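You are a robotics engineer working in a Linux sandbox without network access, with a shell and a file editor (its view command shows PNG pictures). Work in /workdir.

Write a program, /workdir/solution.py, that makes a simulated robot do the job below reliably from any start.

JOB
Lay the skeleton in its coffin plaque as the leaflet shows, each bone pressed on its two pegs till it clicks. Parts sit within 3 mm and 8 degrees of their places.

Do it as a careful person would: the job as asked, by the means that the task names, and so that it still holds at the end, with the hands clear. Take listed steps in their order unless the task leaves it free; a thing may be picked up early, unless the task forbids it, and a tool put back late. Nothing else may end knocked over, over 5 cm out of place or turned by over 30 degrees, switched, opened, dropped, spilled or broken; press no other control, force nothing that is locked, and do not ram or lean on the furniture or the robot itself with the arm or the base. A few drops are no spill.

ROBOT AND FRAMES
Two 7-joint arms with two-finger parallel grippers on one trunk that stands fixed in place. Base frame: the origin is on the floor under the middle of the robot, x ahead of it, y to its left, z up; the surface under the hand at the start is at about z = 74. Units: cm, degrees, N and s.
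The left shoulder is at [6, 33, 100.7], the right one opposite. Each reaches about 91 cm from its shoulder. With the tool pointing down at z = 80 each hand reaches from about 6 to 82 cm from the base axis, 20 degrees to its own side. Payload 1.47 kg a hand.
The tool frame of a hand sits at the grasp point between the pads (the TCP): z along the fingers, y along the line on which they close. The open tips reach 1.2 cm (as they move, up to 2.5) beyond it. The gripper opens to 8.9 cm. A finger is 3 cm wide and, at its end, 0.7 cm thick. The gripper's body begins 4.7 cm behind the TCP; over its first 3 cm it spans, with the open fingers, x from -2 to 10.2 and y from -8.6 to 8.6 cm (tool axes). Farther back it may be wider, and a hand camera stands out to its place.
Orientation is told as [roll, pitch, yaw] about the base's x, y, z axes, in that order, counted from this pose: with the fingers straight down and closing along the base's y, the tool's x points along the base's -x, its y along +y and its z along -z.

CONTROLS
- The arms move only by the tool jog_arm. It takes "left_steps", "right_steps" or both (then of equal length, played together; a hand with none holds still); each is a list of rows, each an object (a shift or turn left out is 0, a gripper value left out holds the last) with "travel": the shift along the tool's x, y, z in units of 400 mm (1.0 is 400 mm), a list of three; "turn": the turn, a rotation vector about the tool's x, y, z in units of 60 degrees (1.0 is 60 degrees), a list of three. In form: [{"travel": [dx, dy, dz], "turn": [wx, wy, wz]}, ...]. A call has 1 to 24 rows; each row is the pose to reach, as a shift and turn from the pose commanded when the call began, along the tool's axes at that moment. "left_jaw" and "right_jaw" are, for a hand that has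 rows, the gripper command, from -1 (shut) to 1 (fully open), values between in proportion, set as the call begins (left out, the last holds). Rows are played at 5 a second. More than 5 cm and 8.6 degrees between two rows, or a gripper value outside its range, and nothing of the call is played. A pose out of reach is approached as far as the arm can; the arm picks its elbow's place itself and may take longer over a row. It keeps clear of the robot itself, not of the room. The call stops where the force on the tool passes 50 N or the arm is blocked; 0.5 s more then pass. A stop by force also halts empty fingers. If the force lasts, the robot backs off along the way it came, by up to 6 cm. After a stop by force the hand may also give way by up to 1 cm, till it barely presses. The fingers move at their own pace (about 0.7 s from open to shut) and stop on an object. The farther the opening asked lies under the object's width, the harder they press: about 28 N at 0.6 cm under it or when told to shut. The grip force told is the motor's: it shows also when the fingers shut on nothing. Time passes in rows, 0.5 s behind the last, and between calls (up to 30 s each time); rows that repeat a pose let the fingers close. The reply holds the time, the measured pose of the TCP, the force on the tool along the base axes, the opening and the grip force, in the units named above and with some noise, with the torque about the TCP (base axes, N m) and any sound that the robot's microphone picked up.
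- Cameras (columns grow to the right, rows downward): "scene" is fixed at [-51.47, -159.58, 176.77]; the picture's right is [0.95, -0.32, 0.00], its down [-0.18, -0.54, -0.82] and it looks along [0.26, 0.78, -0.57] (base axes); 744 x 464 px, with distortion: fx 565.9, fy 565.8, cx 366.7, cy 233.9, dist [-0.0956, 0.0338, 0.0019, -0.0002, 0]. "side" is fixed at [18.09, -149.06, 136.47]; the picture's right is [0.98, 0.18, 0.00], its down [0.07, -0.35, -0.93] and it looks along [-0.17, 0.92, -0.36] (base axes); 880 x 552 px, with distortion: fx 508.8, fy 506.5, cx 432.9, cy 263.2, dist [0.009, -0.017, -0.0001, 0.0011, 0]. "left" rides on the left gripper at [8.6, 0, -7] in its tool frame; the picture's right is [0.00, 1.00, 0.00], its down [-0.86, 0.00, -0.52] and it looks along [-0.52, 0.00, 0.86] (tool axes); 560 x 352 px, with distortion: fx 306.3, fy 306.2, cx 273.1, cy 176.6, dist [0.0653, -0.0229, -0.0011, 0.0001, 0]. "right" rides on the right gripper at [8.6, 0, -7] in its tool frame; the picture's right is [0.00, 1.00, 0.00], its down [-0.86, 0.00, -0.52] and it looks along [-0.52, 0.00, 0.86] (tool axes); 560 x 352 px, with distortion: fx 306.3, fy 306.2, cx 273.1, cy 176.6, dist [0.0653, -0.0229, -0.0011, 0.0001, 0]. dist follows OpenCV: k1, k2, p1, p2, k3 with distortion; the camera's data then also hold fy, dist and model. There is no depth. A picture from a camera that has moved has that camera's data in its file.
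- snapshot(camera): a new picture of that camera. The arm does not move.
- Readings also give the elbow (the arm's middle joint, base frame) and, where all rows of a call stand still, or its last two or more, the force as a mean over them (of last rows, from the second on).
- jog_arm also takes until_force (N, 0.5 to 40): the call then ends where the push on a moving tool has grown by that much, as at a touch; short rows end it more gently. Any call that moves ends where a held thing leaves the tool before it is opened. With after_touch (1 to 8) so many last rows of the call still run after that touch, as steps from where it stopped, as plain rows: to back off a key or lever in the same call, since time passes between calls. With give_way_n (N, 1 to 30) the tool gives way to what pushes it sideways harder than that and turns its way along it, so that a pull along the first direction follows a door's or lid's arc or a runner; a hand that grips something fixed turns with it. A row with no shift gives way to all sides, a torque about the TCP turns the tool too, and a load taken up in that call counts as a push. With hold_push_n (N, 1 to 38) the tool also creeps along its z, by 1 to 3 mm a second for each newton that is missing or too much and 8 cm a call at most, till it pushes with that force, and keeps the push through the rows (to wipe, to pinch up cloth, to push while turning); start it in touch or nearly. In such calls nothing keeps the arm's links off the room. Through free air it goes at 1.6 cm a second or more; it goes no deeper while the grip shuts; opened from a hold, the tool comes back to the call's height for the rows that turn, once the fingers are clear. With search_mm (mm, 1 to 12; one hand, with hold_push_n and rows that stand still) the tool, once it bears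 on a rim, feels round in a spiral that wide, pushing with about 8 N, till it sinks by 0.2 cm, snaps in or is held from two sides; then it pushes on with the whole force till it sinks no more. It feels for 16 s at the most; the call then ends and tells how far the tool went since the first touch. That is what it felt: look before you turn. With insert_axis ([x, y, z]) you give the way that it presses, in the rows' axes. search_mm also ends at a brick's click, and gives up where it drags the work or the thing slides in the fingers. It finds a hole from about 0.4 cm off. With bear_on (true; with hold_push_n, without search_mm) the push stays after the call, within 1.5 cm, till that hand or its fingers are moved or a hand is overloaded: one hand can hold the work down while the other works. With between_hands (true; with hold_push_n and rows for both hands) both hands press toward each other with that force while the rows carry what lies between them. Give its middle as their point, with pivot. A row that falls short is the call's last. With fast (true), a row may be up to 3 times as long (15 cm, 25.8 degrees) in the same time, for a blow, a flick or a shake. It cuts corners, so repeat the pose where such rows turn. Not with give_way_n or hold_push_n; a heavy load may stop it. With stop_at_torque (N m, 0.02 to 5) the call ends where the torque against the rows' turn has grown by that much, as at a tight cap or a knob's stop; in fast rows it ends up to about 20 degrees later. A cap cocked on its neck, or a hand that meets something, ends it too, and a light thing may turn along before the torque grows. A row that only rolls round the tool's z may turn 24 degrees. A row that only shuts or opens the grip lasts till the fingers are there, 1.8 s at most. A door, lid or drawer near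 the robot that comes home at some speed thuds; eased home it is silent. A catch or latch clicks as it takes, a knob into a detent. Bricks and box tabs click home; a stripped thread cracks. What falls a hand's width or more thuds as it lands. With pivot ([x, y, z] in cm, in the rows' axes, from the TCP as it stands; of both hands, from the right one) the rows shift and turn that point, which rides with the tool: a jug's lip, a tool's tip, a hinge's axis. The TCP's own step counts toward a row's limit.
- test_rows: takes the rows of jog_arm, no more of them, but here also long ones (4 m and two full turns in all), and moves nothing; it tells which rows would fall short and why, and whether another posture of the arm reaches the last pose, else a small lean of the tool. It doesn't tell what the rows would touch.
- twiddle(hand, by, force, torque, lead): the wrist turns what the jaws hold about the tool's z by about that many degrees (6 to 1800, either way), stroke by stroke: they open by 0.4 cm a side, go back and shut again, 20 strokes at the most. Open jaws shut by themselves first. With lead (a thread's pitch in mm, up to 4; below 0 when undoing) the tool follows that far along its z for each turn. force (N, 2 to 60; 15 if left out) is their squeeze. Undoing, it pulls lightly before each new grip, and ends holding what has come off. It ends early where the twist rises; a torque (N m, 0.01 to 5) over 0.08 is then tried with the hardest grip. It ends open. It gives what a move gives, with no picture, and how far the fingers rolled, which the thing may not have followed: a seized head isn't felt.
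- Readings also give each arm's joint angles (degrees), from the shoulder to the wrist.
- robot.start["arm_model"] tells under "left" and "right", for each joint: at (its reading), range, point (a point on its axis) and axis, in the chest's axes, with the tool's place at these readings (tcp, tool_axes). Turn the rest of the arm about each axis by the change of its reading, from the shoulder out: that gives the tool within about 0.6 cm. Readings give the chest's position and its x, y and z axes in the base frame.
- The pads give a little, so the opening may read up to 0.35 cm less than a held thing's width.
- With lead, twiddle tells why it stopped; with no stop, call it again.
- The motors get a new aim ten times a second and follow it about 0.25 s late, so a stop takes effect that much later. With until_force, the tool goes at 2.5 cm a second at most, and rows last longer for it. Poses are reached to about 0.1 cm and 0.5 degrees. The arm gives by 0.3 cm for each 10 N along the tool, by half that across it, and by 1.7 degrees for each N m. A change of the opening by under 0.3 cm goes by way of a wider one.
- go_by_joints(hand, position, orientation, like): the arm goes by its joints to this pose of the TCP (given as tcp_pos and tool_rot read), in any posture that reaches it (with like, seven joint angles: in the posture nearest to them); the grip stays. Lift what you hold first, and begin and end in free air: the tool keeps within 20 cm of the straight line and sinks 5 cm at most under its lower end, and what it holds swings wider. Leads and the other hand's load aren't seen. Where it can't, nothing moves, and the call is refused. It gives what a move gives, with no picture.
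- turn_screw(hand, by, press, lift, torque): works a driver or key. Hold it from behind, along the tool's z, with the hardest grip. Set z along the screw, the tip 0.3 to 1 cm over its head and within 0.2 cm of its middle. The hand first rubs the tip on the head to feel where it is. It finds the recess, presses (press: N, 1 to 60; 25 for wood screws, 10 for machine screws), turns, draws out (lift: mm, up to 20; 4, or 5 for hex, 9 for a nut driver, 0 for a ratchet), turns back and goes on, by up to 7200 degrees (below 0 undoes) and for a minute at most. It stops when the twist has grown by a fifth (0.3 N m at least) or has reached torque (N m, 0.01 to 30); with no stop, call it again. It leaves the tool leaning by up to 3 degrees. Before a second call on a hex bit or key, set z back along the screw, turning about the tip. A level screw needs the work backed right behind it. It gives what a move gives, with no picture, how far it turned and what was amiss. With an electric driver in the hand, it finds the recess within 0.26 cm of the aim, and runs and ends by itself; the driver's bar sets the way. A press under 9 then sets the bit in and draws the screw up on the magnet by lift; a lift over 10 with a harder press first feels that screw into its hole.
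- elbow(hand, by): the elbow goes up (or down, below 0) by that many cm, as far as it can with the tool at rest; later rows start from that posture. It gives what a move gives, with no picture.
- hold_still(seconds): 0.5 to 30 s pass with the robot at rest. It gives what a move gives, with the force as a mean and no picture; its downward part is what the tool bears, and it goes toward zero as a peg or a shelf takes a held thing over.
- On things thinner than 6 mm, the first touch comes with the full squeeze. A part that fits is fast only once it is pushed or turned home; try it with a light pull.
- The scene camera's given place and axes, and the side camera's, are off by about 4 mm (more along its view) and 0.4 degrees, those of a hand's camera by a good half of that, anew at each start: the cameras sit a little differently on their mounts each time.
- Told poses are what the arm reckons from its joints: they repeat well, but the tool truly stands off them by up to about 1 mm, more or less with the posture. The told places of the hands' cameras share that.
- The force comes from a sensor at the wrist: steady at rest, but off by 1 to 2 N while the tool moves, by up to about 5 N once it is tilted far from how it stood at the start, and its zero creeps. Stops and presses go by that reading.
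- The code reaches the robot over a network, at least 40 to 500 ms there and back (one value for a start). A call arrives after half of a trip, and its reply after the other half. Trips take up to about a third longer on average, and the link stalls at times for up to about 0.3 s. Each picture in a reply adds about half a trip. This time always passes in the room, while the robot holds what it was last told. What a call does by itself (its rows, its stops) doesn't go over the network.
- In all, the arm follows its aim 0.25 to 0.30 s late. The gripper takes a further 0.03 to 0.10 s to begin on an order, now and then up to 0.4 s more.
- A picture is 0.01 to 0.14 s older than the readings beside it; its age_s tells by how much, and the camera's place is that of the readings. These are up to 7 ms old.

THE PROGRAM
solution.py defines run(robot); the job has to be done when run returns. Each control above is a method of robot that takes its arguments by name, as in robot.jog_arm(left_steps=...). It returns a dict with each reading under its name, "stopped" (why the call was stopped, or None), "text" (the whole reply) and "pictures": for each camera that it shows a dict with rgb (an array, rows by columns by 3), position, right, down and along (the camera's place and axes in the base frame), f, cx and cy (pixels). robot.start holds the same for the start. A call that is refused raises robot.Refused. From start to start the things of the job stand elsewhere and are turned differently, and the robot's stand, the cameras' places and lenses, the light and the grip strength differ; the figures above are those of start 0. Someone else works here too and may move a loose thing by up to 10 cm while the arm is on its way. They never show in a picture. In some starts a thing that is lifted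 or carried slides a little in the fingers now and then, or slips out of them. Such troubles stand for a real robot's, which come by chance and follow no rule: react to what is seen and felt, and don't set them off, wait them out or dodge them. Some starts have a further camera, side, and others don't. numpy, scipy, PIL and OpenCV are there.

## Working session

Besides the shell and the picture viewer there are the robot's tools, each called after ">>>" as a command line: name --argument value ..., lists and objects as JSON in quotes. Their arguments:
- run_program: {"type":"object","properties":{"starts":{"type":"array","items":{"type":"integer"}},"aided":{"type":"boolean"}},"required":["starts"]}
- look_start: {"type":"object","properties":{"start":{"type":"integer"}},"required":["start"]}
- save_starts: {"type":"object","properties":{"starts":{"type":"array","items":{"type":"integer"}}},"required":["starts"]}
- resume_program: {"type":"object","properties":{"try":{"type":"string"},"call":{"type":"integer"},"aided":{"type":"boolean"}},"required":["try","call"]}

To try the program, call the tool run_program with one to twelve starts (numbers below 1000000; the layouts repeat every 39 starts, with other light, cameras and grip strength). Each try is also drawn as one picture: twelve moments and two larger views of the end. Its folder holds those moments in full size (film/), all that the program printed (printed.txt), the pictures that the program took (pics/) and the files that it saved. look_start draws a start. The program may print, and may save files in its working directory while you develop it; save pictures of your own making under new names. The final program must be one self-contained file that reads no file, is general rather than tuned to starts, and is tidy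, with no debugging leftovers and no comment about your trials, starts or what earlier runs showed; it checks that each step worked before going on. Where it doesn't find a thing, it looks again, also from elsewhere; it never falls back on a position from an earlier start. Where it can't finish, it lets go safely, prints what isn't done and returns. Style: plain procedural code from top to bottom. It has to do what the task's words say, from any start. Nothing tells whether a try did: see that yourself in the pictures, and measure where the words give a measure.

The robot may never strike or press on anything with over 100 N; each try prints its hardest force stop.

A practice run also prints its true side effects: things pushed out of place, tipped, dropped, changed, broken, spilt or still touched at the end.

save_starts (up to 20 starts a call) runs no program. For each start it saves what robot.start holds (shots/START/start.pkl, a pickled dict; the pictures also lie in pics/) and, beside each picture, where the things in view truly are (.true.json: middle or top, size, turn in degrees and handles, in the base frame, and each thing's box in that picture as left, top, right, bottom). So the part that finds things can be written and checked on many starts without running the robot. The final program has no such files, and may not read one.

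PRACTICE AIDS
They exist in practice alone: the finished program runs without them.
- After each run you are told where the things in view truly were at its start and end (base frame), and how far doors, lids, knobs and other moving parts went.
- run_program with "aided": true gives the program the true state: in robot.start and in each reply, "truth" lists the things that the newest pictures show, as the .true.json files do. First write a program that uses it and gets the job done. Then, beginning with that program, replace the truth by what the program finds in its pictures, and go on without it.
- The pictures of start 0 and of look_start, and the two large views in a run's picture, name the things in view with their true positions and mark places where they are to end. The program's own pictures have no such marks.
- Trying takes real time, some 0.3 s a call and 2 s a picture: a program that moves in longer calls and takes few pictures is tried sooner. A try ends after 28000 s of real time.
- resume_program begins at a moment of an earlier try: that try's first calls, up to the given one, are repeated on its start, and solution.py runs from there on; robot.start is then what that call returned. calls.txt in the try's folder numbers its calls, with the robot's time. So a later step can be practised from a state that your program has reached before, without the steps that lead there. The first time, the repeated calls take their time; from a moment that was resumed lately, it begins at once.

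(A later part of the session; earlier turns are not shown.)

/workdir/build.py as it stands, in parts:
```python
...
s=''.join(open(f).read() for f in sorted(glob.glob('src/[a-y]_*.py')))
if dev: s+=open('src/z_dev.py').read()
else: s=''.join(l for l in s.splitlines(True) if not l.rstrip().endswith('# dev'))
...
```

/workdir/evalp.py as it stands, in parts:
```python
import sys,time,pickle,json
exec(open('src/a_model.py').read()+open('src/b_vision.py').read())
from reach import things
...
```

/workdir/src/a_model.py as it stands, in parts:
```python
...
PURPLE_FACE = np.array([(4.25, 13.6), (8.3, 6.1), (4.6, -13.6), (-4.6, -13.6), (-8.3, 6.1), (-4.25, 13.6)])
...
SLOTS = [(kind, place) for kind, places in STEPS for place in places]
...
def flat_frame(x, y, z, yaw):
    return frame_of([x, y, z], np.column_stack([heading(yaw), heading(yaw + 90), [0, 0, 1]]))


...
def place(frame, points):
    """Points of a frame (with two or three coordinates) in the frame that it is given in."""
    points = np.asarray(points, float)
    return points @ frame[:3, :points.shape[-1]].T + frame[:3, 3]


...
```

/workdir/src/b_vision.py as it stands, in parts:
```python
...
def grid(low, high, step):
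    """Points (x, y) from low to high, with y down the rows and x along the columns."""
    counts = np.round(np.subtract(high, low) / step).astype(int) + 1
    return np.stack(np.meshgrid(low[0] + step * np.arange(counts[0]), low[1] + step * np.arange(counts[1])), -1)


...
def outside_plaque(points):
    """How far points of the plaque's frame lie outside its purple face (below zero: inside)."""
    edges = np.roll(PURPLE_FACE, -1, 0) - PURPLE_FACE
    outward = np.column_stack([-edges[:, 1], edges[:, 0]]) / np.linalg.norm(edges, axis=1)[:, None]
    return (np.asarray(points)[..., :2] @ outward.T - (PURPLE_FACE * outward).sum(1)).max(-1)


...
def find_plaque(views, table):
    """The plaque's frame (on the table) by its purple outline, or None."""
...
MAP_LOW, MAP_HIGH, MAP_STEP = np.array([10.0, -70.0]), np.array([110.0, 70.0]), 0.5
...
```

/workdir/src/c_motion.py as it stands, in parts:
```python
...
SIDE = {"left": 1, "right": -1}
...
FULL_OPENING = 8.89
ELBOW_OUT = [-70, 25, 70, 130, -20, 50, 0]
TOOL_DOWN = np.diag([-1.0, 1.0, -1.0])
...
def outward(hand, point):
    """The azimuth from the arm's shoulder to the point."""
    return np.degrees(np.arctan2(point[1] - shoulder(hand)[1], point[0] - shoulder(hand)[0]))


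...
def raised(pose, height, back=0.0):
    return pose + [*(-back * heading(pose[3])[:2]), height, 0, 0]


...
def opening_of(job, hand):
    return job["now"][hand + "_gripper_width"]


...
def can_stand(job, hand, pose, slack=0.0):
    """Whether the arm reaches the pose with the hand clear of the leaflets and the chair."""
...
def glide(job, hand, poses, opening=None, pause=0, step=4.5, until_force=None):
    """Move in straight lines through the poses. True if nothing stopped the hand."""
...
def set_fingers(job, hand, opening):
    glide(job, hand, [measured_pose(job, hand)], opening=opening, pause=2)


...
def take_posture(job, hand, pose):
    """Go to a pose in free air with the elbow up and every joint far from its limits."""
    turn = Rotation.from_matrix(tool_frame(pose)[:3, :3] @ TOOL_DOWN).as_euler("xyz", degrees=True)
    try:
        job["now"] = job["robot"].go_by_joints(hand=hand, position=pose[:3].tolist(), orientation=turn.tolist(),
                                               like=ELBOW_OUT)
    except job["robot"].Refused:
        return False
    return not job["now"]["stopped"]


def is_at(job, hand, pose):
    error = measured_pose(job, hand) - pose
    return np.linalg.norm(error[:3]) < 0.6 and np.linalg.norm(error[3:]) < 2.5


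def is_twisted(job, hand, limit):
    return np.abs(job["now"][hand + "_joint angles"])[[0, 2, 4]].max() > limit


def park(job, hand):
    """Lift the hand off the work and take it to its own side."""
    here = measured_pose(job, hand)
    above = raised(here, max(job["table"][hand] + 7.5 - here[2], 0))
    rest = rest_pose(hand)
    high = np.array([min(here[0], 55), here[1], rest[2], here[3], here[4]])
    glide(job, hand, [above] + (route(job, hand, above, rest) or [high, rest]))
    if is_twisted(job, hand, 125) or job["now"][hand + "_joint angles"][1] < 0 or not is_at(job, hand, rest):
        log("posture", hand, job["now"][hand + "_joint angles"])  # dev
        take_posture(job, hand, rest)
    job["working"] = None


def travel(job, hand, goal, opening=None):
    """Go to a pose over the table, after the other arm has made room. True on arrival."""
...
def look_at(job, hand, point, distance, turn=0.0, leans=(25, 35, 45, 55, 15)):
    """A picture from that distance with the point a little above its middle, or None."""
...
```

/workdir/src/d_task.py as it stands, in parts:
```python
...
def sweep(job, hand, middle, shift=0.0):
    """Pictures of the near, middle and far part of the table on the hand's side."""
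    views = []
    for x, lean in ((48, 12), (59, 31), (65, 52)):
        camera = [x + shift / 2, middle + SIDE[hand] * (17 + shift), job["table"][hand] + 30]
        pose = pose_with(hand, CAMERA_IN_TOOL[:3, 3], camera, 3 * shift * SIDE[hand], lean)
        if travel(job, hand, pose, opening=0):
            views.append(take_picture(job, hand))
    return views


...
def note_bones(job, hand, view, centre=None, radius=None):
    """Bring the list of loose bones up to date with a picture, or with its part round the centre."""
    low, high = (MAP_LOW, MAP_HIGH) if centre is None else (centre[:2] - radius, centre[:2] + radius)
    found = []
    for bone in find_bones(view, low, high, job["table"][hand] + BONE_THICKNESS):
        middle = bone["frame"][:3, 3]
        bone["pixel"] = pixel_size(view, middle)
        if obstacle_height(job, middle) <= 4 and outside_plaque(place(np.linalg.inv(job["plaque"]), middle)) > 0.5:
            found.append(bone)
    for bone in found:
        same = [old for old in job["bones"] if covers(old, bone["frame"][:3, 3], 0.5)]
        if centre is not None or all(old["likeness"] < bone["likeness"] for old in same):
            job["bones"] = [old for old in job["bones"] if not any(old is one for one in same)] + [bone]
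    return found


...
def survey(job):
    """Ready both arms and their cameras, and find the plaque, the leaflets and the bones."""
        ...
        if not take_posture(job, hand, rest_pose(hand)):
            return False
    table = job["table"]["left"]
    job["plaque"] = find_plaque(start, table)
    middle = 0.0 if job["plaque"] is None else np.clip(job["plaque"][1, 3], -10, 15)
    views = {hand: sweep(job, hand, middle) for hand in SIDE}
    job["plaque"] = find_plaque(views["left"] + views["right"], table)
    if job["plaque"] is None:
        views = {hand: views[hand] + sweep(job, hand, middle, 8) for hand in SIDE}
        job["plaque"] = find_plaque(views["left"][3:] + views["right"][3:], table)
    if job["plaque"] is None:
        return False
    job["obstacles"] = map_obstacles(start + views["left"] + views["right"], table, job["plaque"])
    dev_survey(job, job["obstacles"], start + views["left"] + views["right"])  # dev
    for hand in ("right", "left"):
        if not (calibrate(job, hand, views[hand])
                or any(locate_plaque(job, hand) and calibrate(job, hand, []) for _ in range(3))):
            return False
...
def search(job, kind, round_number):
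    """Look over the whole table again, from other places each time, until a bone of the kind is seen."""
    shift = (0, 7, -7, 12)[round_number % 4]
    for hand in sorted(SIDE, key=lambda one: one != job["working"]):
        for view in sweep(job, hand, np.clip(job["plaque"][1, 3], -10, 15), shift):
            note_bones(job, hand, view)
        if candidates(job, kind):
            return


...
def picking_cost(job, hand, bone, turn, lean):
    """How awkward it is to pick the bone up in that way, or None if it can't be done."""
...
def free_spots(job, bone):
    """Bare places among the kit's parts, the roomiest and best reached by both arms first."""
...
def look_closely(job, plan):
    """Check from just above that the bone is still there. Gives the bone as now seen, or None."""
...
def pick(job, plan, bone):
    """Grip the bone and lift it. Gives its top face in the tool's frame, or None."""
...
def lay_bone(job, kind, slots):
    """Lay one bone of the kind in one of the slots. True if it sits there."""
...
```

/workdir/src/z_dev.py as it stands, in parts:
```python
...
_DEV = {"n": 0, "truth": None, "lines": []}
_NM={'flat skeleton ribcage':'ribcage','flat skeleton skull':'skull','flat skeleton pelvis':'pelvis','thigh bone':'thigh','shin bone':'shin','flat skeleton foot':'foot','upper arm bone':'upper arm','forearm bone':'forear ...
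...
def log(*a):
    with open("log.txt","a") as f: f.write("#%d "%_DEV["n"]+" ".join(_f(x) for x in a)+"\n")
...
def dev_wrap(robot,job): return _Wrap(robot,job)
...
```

View /workdir/v/e.png

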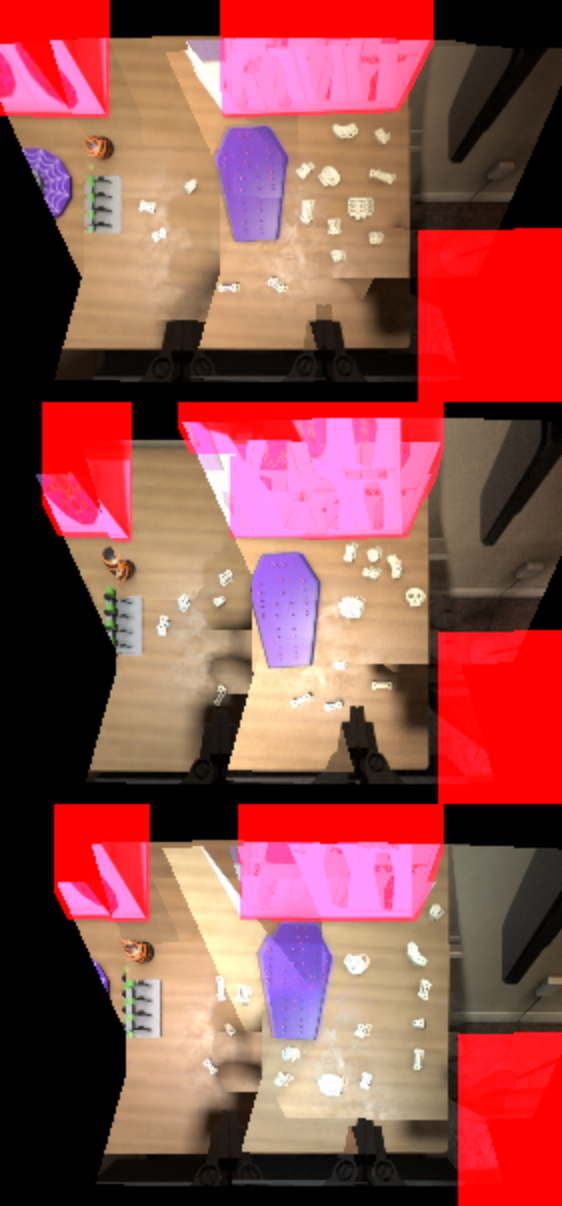

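```bash
cd /workdir && python3 - <<'E'
def sub(f,a,b):
    s=open(f).read(); assert s.count(a)==1,(f,a); open(f,'w').write(s.replace(a,b))
A,B,C,D,Z=['src/'+x for x in('a_model.py','b_vision.py','c_motion.py','d_task.py','z_dev.py')]
sub(D,'''    for x, lean in ((48, 12), (59, 31), (65, 52)):
        camera = [x + shift / 2, middle + SIDE[hand] * (17 + shift), job["table"][hand] + 30]''','''    for x, aside, lean in ((46, 15, 12), (53, 22, 27), (60, 14, 36), (66, 21, 53)):
        camera = [x + shift / 2, middle + SIDE[hand] * (aside + shift), job["table"][hand] + 30]''')
sub(D,'shift = (0, 7, -7, 12)','shift = (7, -7, 0, 12)')
sub(D,'''        views = {hand: views[hand] + sweep(job, hand, middle, 8) for hand in SIDE}
        job["plaque"] = find_plaque(views["left"][3:] + views["right"][3:], table)''','''        views = {hand: sweep(job, hand, middle, -4) for hand in SIDE}
        job["plaque"] = find_plaque(views["left"] + views["right"], table)''')
sub(C,'''    if is_twisted(job, hand, 125) or job["now"][hand + "_joint angles"][1] < 0 or not is_at(job, hand, rest):
        log("posture", hand, job["now"][hand + "_joint angles"])  # dev
        take_posture(job, hand, rest)
''','''    take_posture(job, hand, rest)
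''')
sub(C,'ELBOW_OUT = [-70, 25, 70, 130, -20, 50, 0]','EASY_POSTURE = [-40, -30, 20, 140, 15, 65, -25]')
sub(C,'like=ELBOW_OUT','like=EASY_POSTURE')
sub(D,'''        if centre is not None or all(old["likeness"] < bone["likeness"] for old in same):''','''        if all(old["likeness"] < bone["likeness"] or old["kind"] == bone["kind"] and centre is not None for old in same):''')
E
cat > drop_test.py <<'E'

def run(robot):
    job = {"robot": robot, "now": robot.start, "heard": "", "working": None,
           "mount": {hand: np.zeros(6) for hand in SIDE}, "table": {hand: 74.0 for hand in SIDE},
           "obstacles": np.zeros(grid(MAP_LOW, MAP_HIGH, MAP_STEP).shape[:2]),
           "plaque": None, "bones": [], "seated": [], "setbacks": []}
    job["robot"] = dev_wrap(robot, job)
    rng=np.random.default_rng(int(abs(robot.start["left_tcp_pos"][0]*100)))
    survey(job)
    parts = [bone["frame"][:2, 3] for bone in job["bones"] if bone["likeness"] > 0.85]
    job["work area"] = cv2.convexHull(np.vstack(parts + [place(job["plaque"], PURPLE_FACE)[:, :2]]).astype(np.float32))
    k=int(rng.choice([0,2,3,5,7]))
    for slot in SLOTS[:k]:
        lay_bone(job, slot[0], [s for s in SLOTS if s[0] == slot[0] and s not in job["seated"]])
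    done=0; used=[]
    order=[s[0] for s in SLOTS[k:]]; order=order[:2]+list(rng.permutation(order[2:]))
    for kind in order:
        if done>=6: break
        bs=[b for b in job["bones"] if b["kind"]==kind and b["likeness"]>0.85 and not b.get("dropped")]
        if not bs: continue
        bone=bs[0]
        lean0=rng.choice([10,10,40]); 
        opts=[(picking_cost(job,h,bone,t,lean0),h,t) for h in SIDE for t in ((0,180) if rng.random()<0.6 else (90,270))]
        opts=sorted(o for o in opts if o[0] is not None)
        if not opts: continue
        plan=dict(bone=bone,hand=opts[0][1],turn=opts[0][2],lean=lean0,slot=None); hand=plan["hand"]
        b=look_closely(job,plan); held=pick(job,plan,b) if b else None
        if held is None: continue
        for _ in range(200):
            if done<4:
                p=place(job["plaque"],[rng.uniform(-7,7),rng.uniform(-14,6)])
                if outside_plaque(place(np.linalg.inv(job["plaque"]),p))>1: continue
            else: p=free_spots(job,None)[int(rng.integers(30))]
            lean=rng.choice([10,-25,55,70]) if lean0==10 else rng.choice([-30,-40])
            pose=np.array([p[0],p[1],74+(6.2 if lean==10 else 7.2),outward(hand,p)+rng.uniform(-80,80),lean])
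            if can_stand(job,hand,pose) and all(np.linalg.norm(p[:2]-u)>7.5 for u in used): break
        travel(job,hand,raised(pose,2)); glide(job,hand,[pose]); used.append(p[:2])
        set_fingers(job,hand,opening_of(job,hand)+2.5); glide(job,hand,[raised(pose,5)])
        job["bones"].append(dict(kind=kind,frame=flat_frame(p[0],p[1],75.1,0),likeness=0.9,dropped=True))
        c=np.array([p[0],p[1],75.5]); ns=[]
        glide(job,hand,[raised(pose,5)],opening=0)
        for turn,leans in ((0,(25,35,45)),(0,(60,)),(-70,(55,45)),(-85,(-5,5,15)),(0,(-5,5,15)),(85,(-5,5,15)),(70,(55,45))):
            v=look_at(job,hand,c,20,turn,leans); ns.append(_DEV["n"] if v else None)
        _pk.dump(dict(kind=kind,point=c,views=ns,bones=[dict(b) for b in job["bones"][:-1]],seated=list(job["seated"]),plaque=job["plaque"]),open("d%04d.pkl"%_DEV["n"],"wb"))
        log("DROP",kind,c,plan["turn"],lean0,lean,ns,[(t["centre"],t["yaw"],t["tilt"]) for t in _DEV["truth"] or [] if _NM.get(t["name"])==kind and np.linalg.norm(t["centre"][:2]-c[:2])<7])
        done+=1
    park(job,job["working"])
E
python3 build.py && cat drop_test.py >> solution.py && python3 -c "import solution"
```

```text
1182 lines
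```

>>> run_program --starts '[2,6,7,9,16,18]' --aided true

```text
start 2: the program ran to its end; ended at 520 s after 270 calls; force stops 0; side effects: none; picture: runs/010_start2/film.png
truly, at the start (base frame, cm): coffin plaque middle [58.0, -1.4, 75.0], turned -86.0 degrees; flat skeleton ribcage middle [58.6, -17.2, 74.5], turned 169.0 degrees; flat skeleton skull middle [61.0, -33.4, 74.5], turned -89.0 degrees; flat skeleton pelvis middle [68.6, -28.6, 74.5], turned 16.0 degrees; thigh bone middle [36.0, -5.2, 74.5], turned -155.0 degrees; thigh bone middle [39.5, -24.9, 74.5], turned -179.0 degrees; shin bone middle [37.0, 15.3, 74.5], turned -119.0 degrees; shin bone middle [34.5, -13.1, 74.5], turned -166.0 degrees; flat skeleton foot middle [59.4, 15.2, 74.5], turned -155.0 degrees; flat skeleton foot middle [44.3, -14.6, 74.5], turned -1.0 degrees; upper arm bone middle [54.0, 29.0, 74.5], turned 72.0 degrees; upper arm bone middle [71.8, -17.2, 74.5], turned -102.0 degrees; forearm bone middle [65.6, 13.7, 74.5], turned -148.0 degrees; forearm bone middle [66.9, -22.3, 74.5], turned 164.0 degrees; flat skeleton hand middle [59.4, 24.0, 74.5], turned -132.0 degrees; flat skeleton hand middle [71.4, -23.0, 74.5], turned 103.0 degrees
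truly, at the end (base frame, cm): coffin plaque middle [58.1, -1.4, 75.0], turned -86.0 degrees; flat skeleton ribcage middle [63.5, -1.0, 75.8], turned -86.0 degrees; flat skeleton skull middle [68.6, -0.6, 75.8], turned -85.0 degrees; flat skeleton pelvis middle [59.4, -1.3, 75.8], turned -86.0 degrees; thigh bone middle [63.4, -2.1, 76.9], turned -179.0 degrees; thigh bone middle [61.2, 6.0, 76.1], turned -161.0 degrees; shin bone middle [50.9, -0.1, 76.3], turned -20.0 degrees; shin bone middle [34.5, -13.1, 74.5], turned -166.0 degrees; flat skeleton foot middle [59.4, 15.2, 74.5], turned -155.0 degrees; flat skeleton foot middle [57.5, -10.5, 74.5], turned -156.0 degrees; upper arm bone middle [54.0, 29.0, 74.5], turned 72.0 degrees; upper arm bone middle [71.8, -17.2, 74.5], turned -102.0 degrees; forearm bone middle [47.0, 5.1, 75.1], turned -178.0 degrees; forearm bone middle [66.9, -22.3, 74.5], turned 164.0 degrees; flat skeleton hand middle [51.8, -15.6, 74.5], turned 132.0 degrees; flat skeleton hand middle [71.4, -23.0, 74.5], turned 103.0 degrees

start 6: the program ran to its end; ended at 662 s after 294 calls; force stops 0; side effects: none; picture: runs/010_start6/film.png
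truly, at the start (base frame, cm): coffin plaque middle [60.1, -1.2, 75.0], turned -87.0 degrees; flat skeleton ribcage middle [36.6, -9.3, 74.5], turned -70.0 degrees; flat skeleton skull middle [48.2, -24.9, 74.5], turned 35.0 degrees; flat skeleton pelvis middle [60.2, -32.4, 74.5], turned -155.0 degrees; thigh bone middle [40.8, 4.9, 74.5], turned 166.0 degrees; thigh bone middle [55.6, -19.9, 74.5], turned -123.0 degrees; shin bone middle [53.2, 13.7, 74.5], turned 111.0 degrees; shin bone middle [44.6, 17.2, 74.5], turned -52.0 degrees; flat skeleton foot middle [57.3, 25.6, 74.5], turned 133.0 degrees; flat skeleton foot middle [33.9, -29.9, 74.5], turned 112.0 degrees; upper arm bone middle [71.9, 17.2, 74.5], turned -5.0 degrees; upper arm bone middle [47.6, -14.1, 74.5], turned -1.0 degrees; forearm bone middle [65.1, 21.9, 74.5], turned -114.0 degrees; forearm bone middle [69.2, -16.1, 74.5], turned -61.0 degrees; flat skeleton hand middle [48.5, 28.7, 74.5], turned -87.0 degrees; flat skeleton hand middle [67.2, -28.7, 74.5], turned 112.0 degrees
truly, at the end (base frame, cm): coffin plaque middle [60.1, -1.2, 75.0], turned -87.0 degrees; flat skeleton ribcage middle [65.6, -0.9, 75.8], turned -87.0 degrees; flat skeleton skull middle [70.7, -0.6, 75.8], turned -87.0 degrees; flat skeleton pelvis middle [71.2, 12.5, 74.5], turned -158.0 degrees; thigh bone middle [46.5, -9.7, 74.5], turned 93.0 degrees; thigh bone middle [69.8, -16.6, 75.6], turned -63.0 degrees; shin bone middle [53.2, 13.7, 74.5], turned 111.0 degrees; shin bone middle [50.5, -12.0, 74.9], turned -43.0 degrees; flat skeleton foot middle [57.3, 25.6, 74.5], turned 133.0 degrees; flat skeleton foot middle [33.9, -30.1, 74.5], turned 112.0 degrees; upper arm bone middle [32.9, -28.6, 74.9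], turned 110.0 degrees; upper arm bone middle [47.6, -14.4, 74.5], turned 0.0 degrees; forearm bone middle [65.1, 21.9, 74.5], turned -114.0 degrees; forearm bone middle [69.2, -16.0, 74.5], turned -62.0 degrees; flat skeleton hand middle [48.5, 28.7, 74.5], turned -87.0 degrees; flat skeleton hand middle [37.8, -1.3, 74.5], turned -154.0 degrees

start 7: the program ran to its end; ended at 656 s after 312 calls; force stops 0; side effects: none; picture: runs/010_start7/film.png
truly, at the start (base frame, cm): coffin plaque middle [64.0, -1.0, 75.0], turned -90.0 degrees; flat skeleton ribcage middle [38.1, -18.0, 74.5], turned 98.0 degrees; flat skeleton skull middle [53.1, -24.0, 74.5], turned 72.0 degrees; flat skeleton pelvis middle [70.5, -16.6, 74.5], turned 104.0 degrees; thigh bone middle [39.2, -7.8, 74.5], turned -106.0 degrees; thigh bone middle [86.7, -30.8, 74.5], turned 114.0 degrees; shin bone middle [71.9, 22.7, 74.5], turned 63.0 degrees; shin bone middle [58.6, -15.5, 74.5], turned 109.0 degrees; flat skeleton foot middle [66.4, 12.2, 74.5], turned -25.0 degrees; flat skeleton foot middle [38.3, -25.8, 74.5], turned 120.0 degrees; upper arm bone middle [44.1, 9.3, 74.5], turned -7.0 degrees; upper arm bone middle [43.1, 0.3, 74.5], turned 70.0 degrees; forearm bone middle [40.2, 17.6, 74.5], turned 11.0 degrees; forearm bone middle [53.8, -32.3, 74.5], turned -118.0 degrees; flat skeleton hand middle [51.2, 13.5, 74.5], turned -81.0 degrees; flat skeleton hand middle [76.0, -17.4, 74.5], turned -108.0 degrees
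truly, at the end (base frame, cm): coffin plaque middle [59.5, 1.8, 75.0], turned -85.0 degrees; flat skeleton ribcage middle [65.0, 2.2, 75.8], turned -85.0 degrees; flat skeleton skull middle [70.0, 2.7, 75.8], turned -85.0 degrees; flat skeleton pelvis middle [60.8, 1.9, 75.8], turned -85.0 degrees; thigh bone middle [56.9, -0.4, 75.8], turned -85.0 degrees; thigh bone middle [56.5, 3.4, 75.8], turned 95.0 degrees; shin bone middle [49.7, 3.6, 76.2], turned -9.0 degrees; shin bone middle [58.6, -15.5, 74.5], turned 109.0 degrees; flat skeleton foot middle [66.4, 12.2, 74.5], turned -25.0 degrees; flat skeleton foot middle [38.3, -25.8, 74.5], turned 120.0 degrees; upper arm bone middle [44.1, 9.3, 74.5], turned -7.0 degrees; upper arm bone middle [43.0, 0.3, 74.5], turned 70.0 degrees; forearm bone middle [44.5, -2.4, 75.4], turned -87.0 degrees; forearm bone middle [58.8, -5.2, 75.7], turned 86.0 degrees; flat skeleton hand middle [60.2, 12.6, 75.0], turned -128.0 degrees; flat skeleton hand middle [63.0, -9.7, 74.5], turned -54.0 degrees

start 9: the program ran to its end; ended at 931 s after 375 calls; force stops 0; side effects: none; picture: runs/010_start9/film.png
truly, at the start (base frame, cm): coffin plaque middle [59.2, -5.2, 75.0], turned -89.0 degrees; flat skeleton ribcage middle [58.6, -32.6, 74.5], turned -85.0 degrees; flat skeleton skull middle [34.2, -25.6, 74.5], turned 27.0 degrees; flat skeleton pelvis middle [65.7, -23.8, 74.5], turned 67.0 degrees; thigh bone middle [70.6, 20.2, 74.5], turned -64.0 degrees; thigh bone middle [71.0, -29.9, 74.5], turned 90.0 degrees; shin bone middle [38.9, -12.5, 74.5], turned 136.0 degrees; shin bone middle [50.3, -30.2, 74.5], turned 28.0 degrees; flat skeleton foot middle [49.8, 15.6, 74.5], turned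 -138.0 degrees; flat skeleton foot middle [38.6, -4.2, 74.5], turned 143.0 degrees; upper arm bone middle [65.5, 11.7, 74.5], turned -4.0 degrees; upper arm bone middle [53.6, -21.1, 74.5], turned 5.0 degrees; forearm bone middle [48.7, 8.9, 74.5], turned -145.0 degrees; forearm bone middle [59.6, -20.0, 74.5], turned 40.0 degrees; flat skeleton hand middle [61.8, 21.4, 74.5], turned 31.0 degrees; flat skeleton hand middle [45.1, -24.7, 74.5], turned 139.0 degrees
truly, at the end (base frame, cm): coffin plaque middle [59.2, -5.2, 75.0], turned -89.0 degrees; flat skeleton ribcage middle [64.7, -5.1, 75.8], turned -89.0 degrees; flat skeleton skull middle [69.8, -5.0, 75.8], turned -89.0 degrees; flat skeleton pelvis middle [60.5, -5.1, 75.8], turned -89.0 degrees; thigh bone middle [56.4, -3.3, 75.8], turned -89.0 degrees; thigh bone middle [56.4, -7.1, 75.8], turned 91.0 degrees; shin bone middle [51.5, -7.2, 75.8], turned 91.0 degrees; shin bone middle [51.5, -3.4, 75.8], turned 91.0 degrees; flat skeleton foot middle [55.7, -0.9, 75.7], turned -42.0 degrees; flat skeleton foot middle [41.1, 0.5, 74.5], turned 102.0 degrees; upper arm bone middle [61.6, 1.9, 76.1], turned 33.0 degrees; upper arm bone middle [53.6, -21.1, 74.5], turned 5.0 degrees; forearm bone middle [39.7, -16.5, 74.5], turned 14.0 degrees; forearm bone middle [49.3, -10.3, 76.1], turned -95.0 degrees; flat skeleton hand middle [61.8, 21.4, 74.5], turned 31.0 degrees; flat skeleton hand middle [44.2, -25.9, 75.0], turned 48.0 degrees

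start 16: the program ran to its end; ended at 635 s after 315 calls; force stops 0; side effects: none; picture: runs/010_start16/film.png
truly, at the start (base frame, cm): coffin plaque middle [64.0, -1.0, 75.0], turned -90.0 degrees; flat skeleton ribcage middle [45.2, -20.7, 74.5], turned 145.0 degrees; flat skeleton skull middle [47.1, -32.5, 74.5], turned 73.0 degrees; flat skeleton pelvis middle [54.3, -26.5, 74.5], turned -110.0 degrees; thigh bone middle [68.4, 26.2, 74.5], turned 89.0 degrees; thigh bone middle [72.2, -21.7, 74.5], turned -170.0 degrees; shin bone middle [39.4, 18.1, 74.5], turned 61.0 degrees; shin bone middle [77.0, -13.9, 74.5], turned 127.0 degrees; flat skeleton foot middle [39.2, 4.4, 74.5], turned 55.0 degrees; flat skeleton foot middle [63.1, -26.4, 74.5], turned 66.0 degrees; upper arm bone middle [66.1, 15.5, 74.5], turned 19.0 degrees; upper arm bone middle [56.7, -32.9, 74.5], turned -73.0 degrees; forearm bone middle [55.7, 22.1, 74.5], turned 32.0 degrees; forearm bone middle [68.8, -30.2, 74.5], turned -84.0 degrees; flat skeleton hand middle [43.0, 11.0, 74.5], turned -106.0 degrees; flat skeleton hand middle [52.3, -18.4, 74.5], turned -35.0 degrees
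truly, at the end (base frame, cm): coffin plaque middle [64.0, -1.0, 75.0], turned -90.0 degrees; flat skeleton ribcage middle [69.5, -1.0, 75.8], turned -90.0 degrees; flat skeleton skull middle [74.6, -1.0, 75.8], turned -90.0 degrees; flat skeleton pelvis middle [65.3, -1.0, 75.8], turned -90.0 degrees; thigh bone middle [61.2, 0.9, 75.8], turned 90.0 degrees; thigh bone middle [61.2, -2.9, 75.8], turned 90.0 degrees; shin bone middle [39.4, 18.1, 74.5], turned 61.0 degrees; shin bone middle [70.9, -0.8, 76.9], turned 140.0 degrees; flat skeleton foot middle [39.2, 4.4, 74.5], turned 55.0 degrees; flat skeleton foot middle [66.3, 14.3, 74.5], turned 1.0 degrees; upper arm bone middle [61.3, -6.3, 75.7], turned 17.0 degrees; upper arm bone middle [43.7, -7.9, 74.9], turned 45.0 degrees; forearm bone middle [49.8, 16.1, 74.5], turned 10.0 degrees; forearm bone middle [68.8, -30.2, 74.5], turned -84.0 degrees; flat skeleton hand middle [42.7, -0.9, 74.5], turned 63.0 degrees; flat skeleton hand middle [52.3, -18.4, 74.5], turned -35.0 degrees

start 18: the program ran to its end; ended at 587 s after 301 calls; force stops 0; side effects: none; picture: runs/010_start18/film.png
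truly, at the start (base frame, cm): coffin plaque middle [64.0, -6.0, 75.0], turned -90.0 degrees; flat skeleton ribcage middle [65.8, -20.4, 74.5], turned -74.0 degrees; flat skeleton skull middle [45.3, -9.8, 74.5], turned 153.0 degrees; flat skeleton pelvis middle [36.4, -26.0, 74.5], turned 48.0 degrees; thigh bone middle [53.6, -19.7, 74.5], turned -101.0 degrees; thigh bone middle [64.2, -36.0, 74.5], turned 153.0 degrees; shin bone middle [78.3, 14.0, 74.5], turned 2.0 degrees; shin bone middle [47.3, -28.2, 74.5], turned -179.0 degrees; flat skeleton foot middle [43.7, 9.0, 74.5], turned 26.0 degrees; flat skeleton foot middle [53.5, -25.7, 74.5], turned -134.0 degrees; upper arm bone middle [73.1, 7.6, 74.5], turned -6.0 degrees; upper arm bone middle [62.4, -28.2, 74.5], turned 8.0 degrees; forearm bone middle [39.4, 2.3, 74.5], turned 7.0 degrees; forearm bone middle [50.5, -35.4, 74.5], turned 117.0 degrees; flat skeleton hand middle [60.7, 8.7, 74.5], turned 165.0 degrees; flat skeleton hand middle [75.9, -31.1, 74.5], turned 74.0 degrees
truly, at the end (base frame, cm): coffin plaque middle [64.0, -6.0, 75.0], turned -90.0 degrees; flat skeleton ribcage middle [69.5, -6.0, 75.8], turned -90.0 degrees; flat skeleton skull middle [74.6, -6.0, 75.8], turned -90.0 degrees; flat skeleton pelvis middle [65.3, -6.0, 75.8], turned -90.0 degrees; thigh bone middle [61.2, -7.9, 75.8], turned -90.0 degrees; thigh bone middle [61.2, -4.1, 75.8], turned 90.0 degrees; shin bone middle [44.5, -4.2, 74.5], turned -154.0 degrees; shin bone middle [60.9, -3.6, 76.9], turned 84.0 degrees; flat skeleton foot middle [43.7, 9.0, 74.5], turned 26.0 degrees; flat skeleton foot middle [53.5, -25.7, 74.5], turned -134.0 degrees; upper arm bone middle [73.1, 7.6, 74.5], turned -6.0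 degrees; upper arm bone middle [40.5, -18.2, 74.5], turned 162.0 degrees; forearm bone middle [42.7, 3.3, 74.5], turned 54.0 degrees; forearm bone middle [56.1, -9.0, 76.2], turned -107.0 degrees; flat skeleton hand middle [60.7, 8.7, 74.5], turned 165.0 degrees; flat skeleton hand middle [67.5, -2.2, 76.2], turned 38.0 degrees
```

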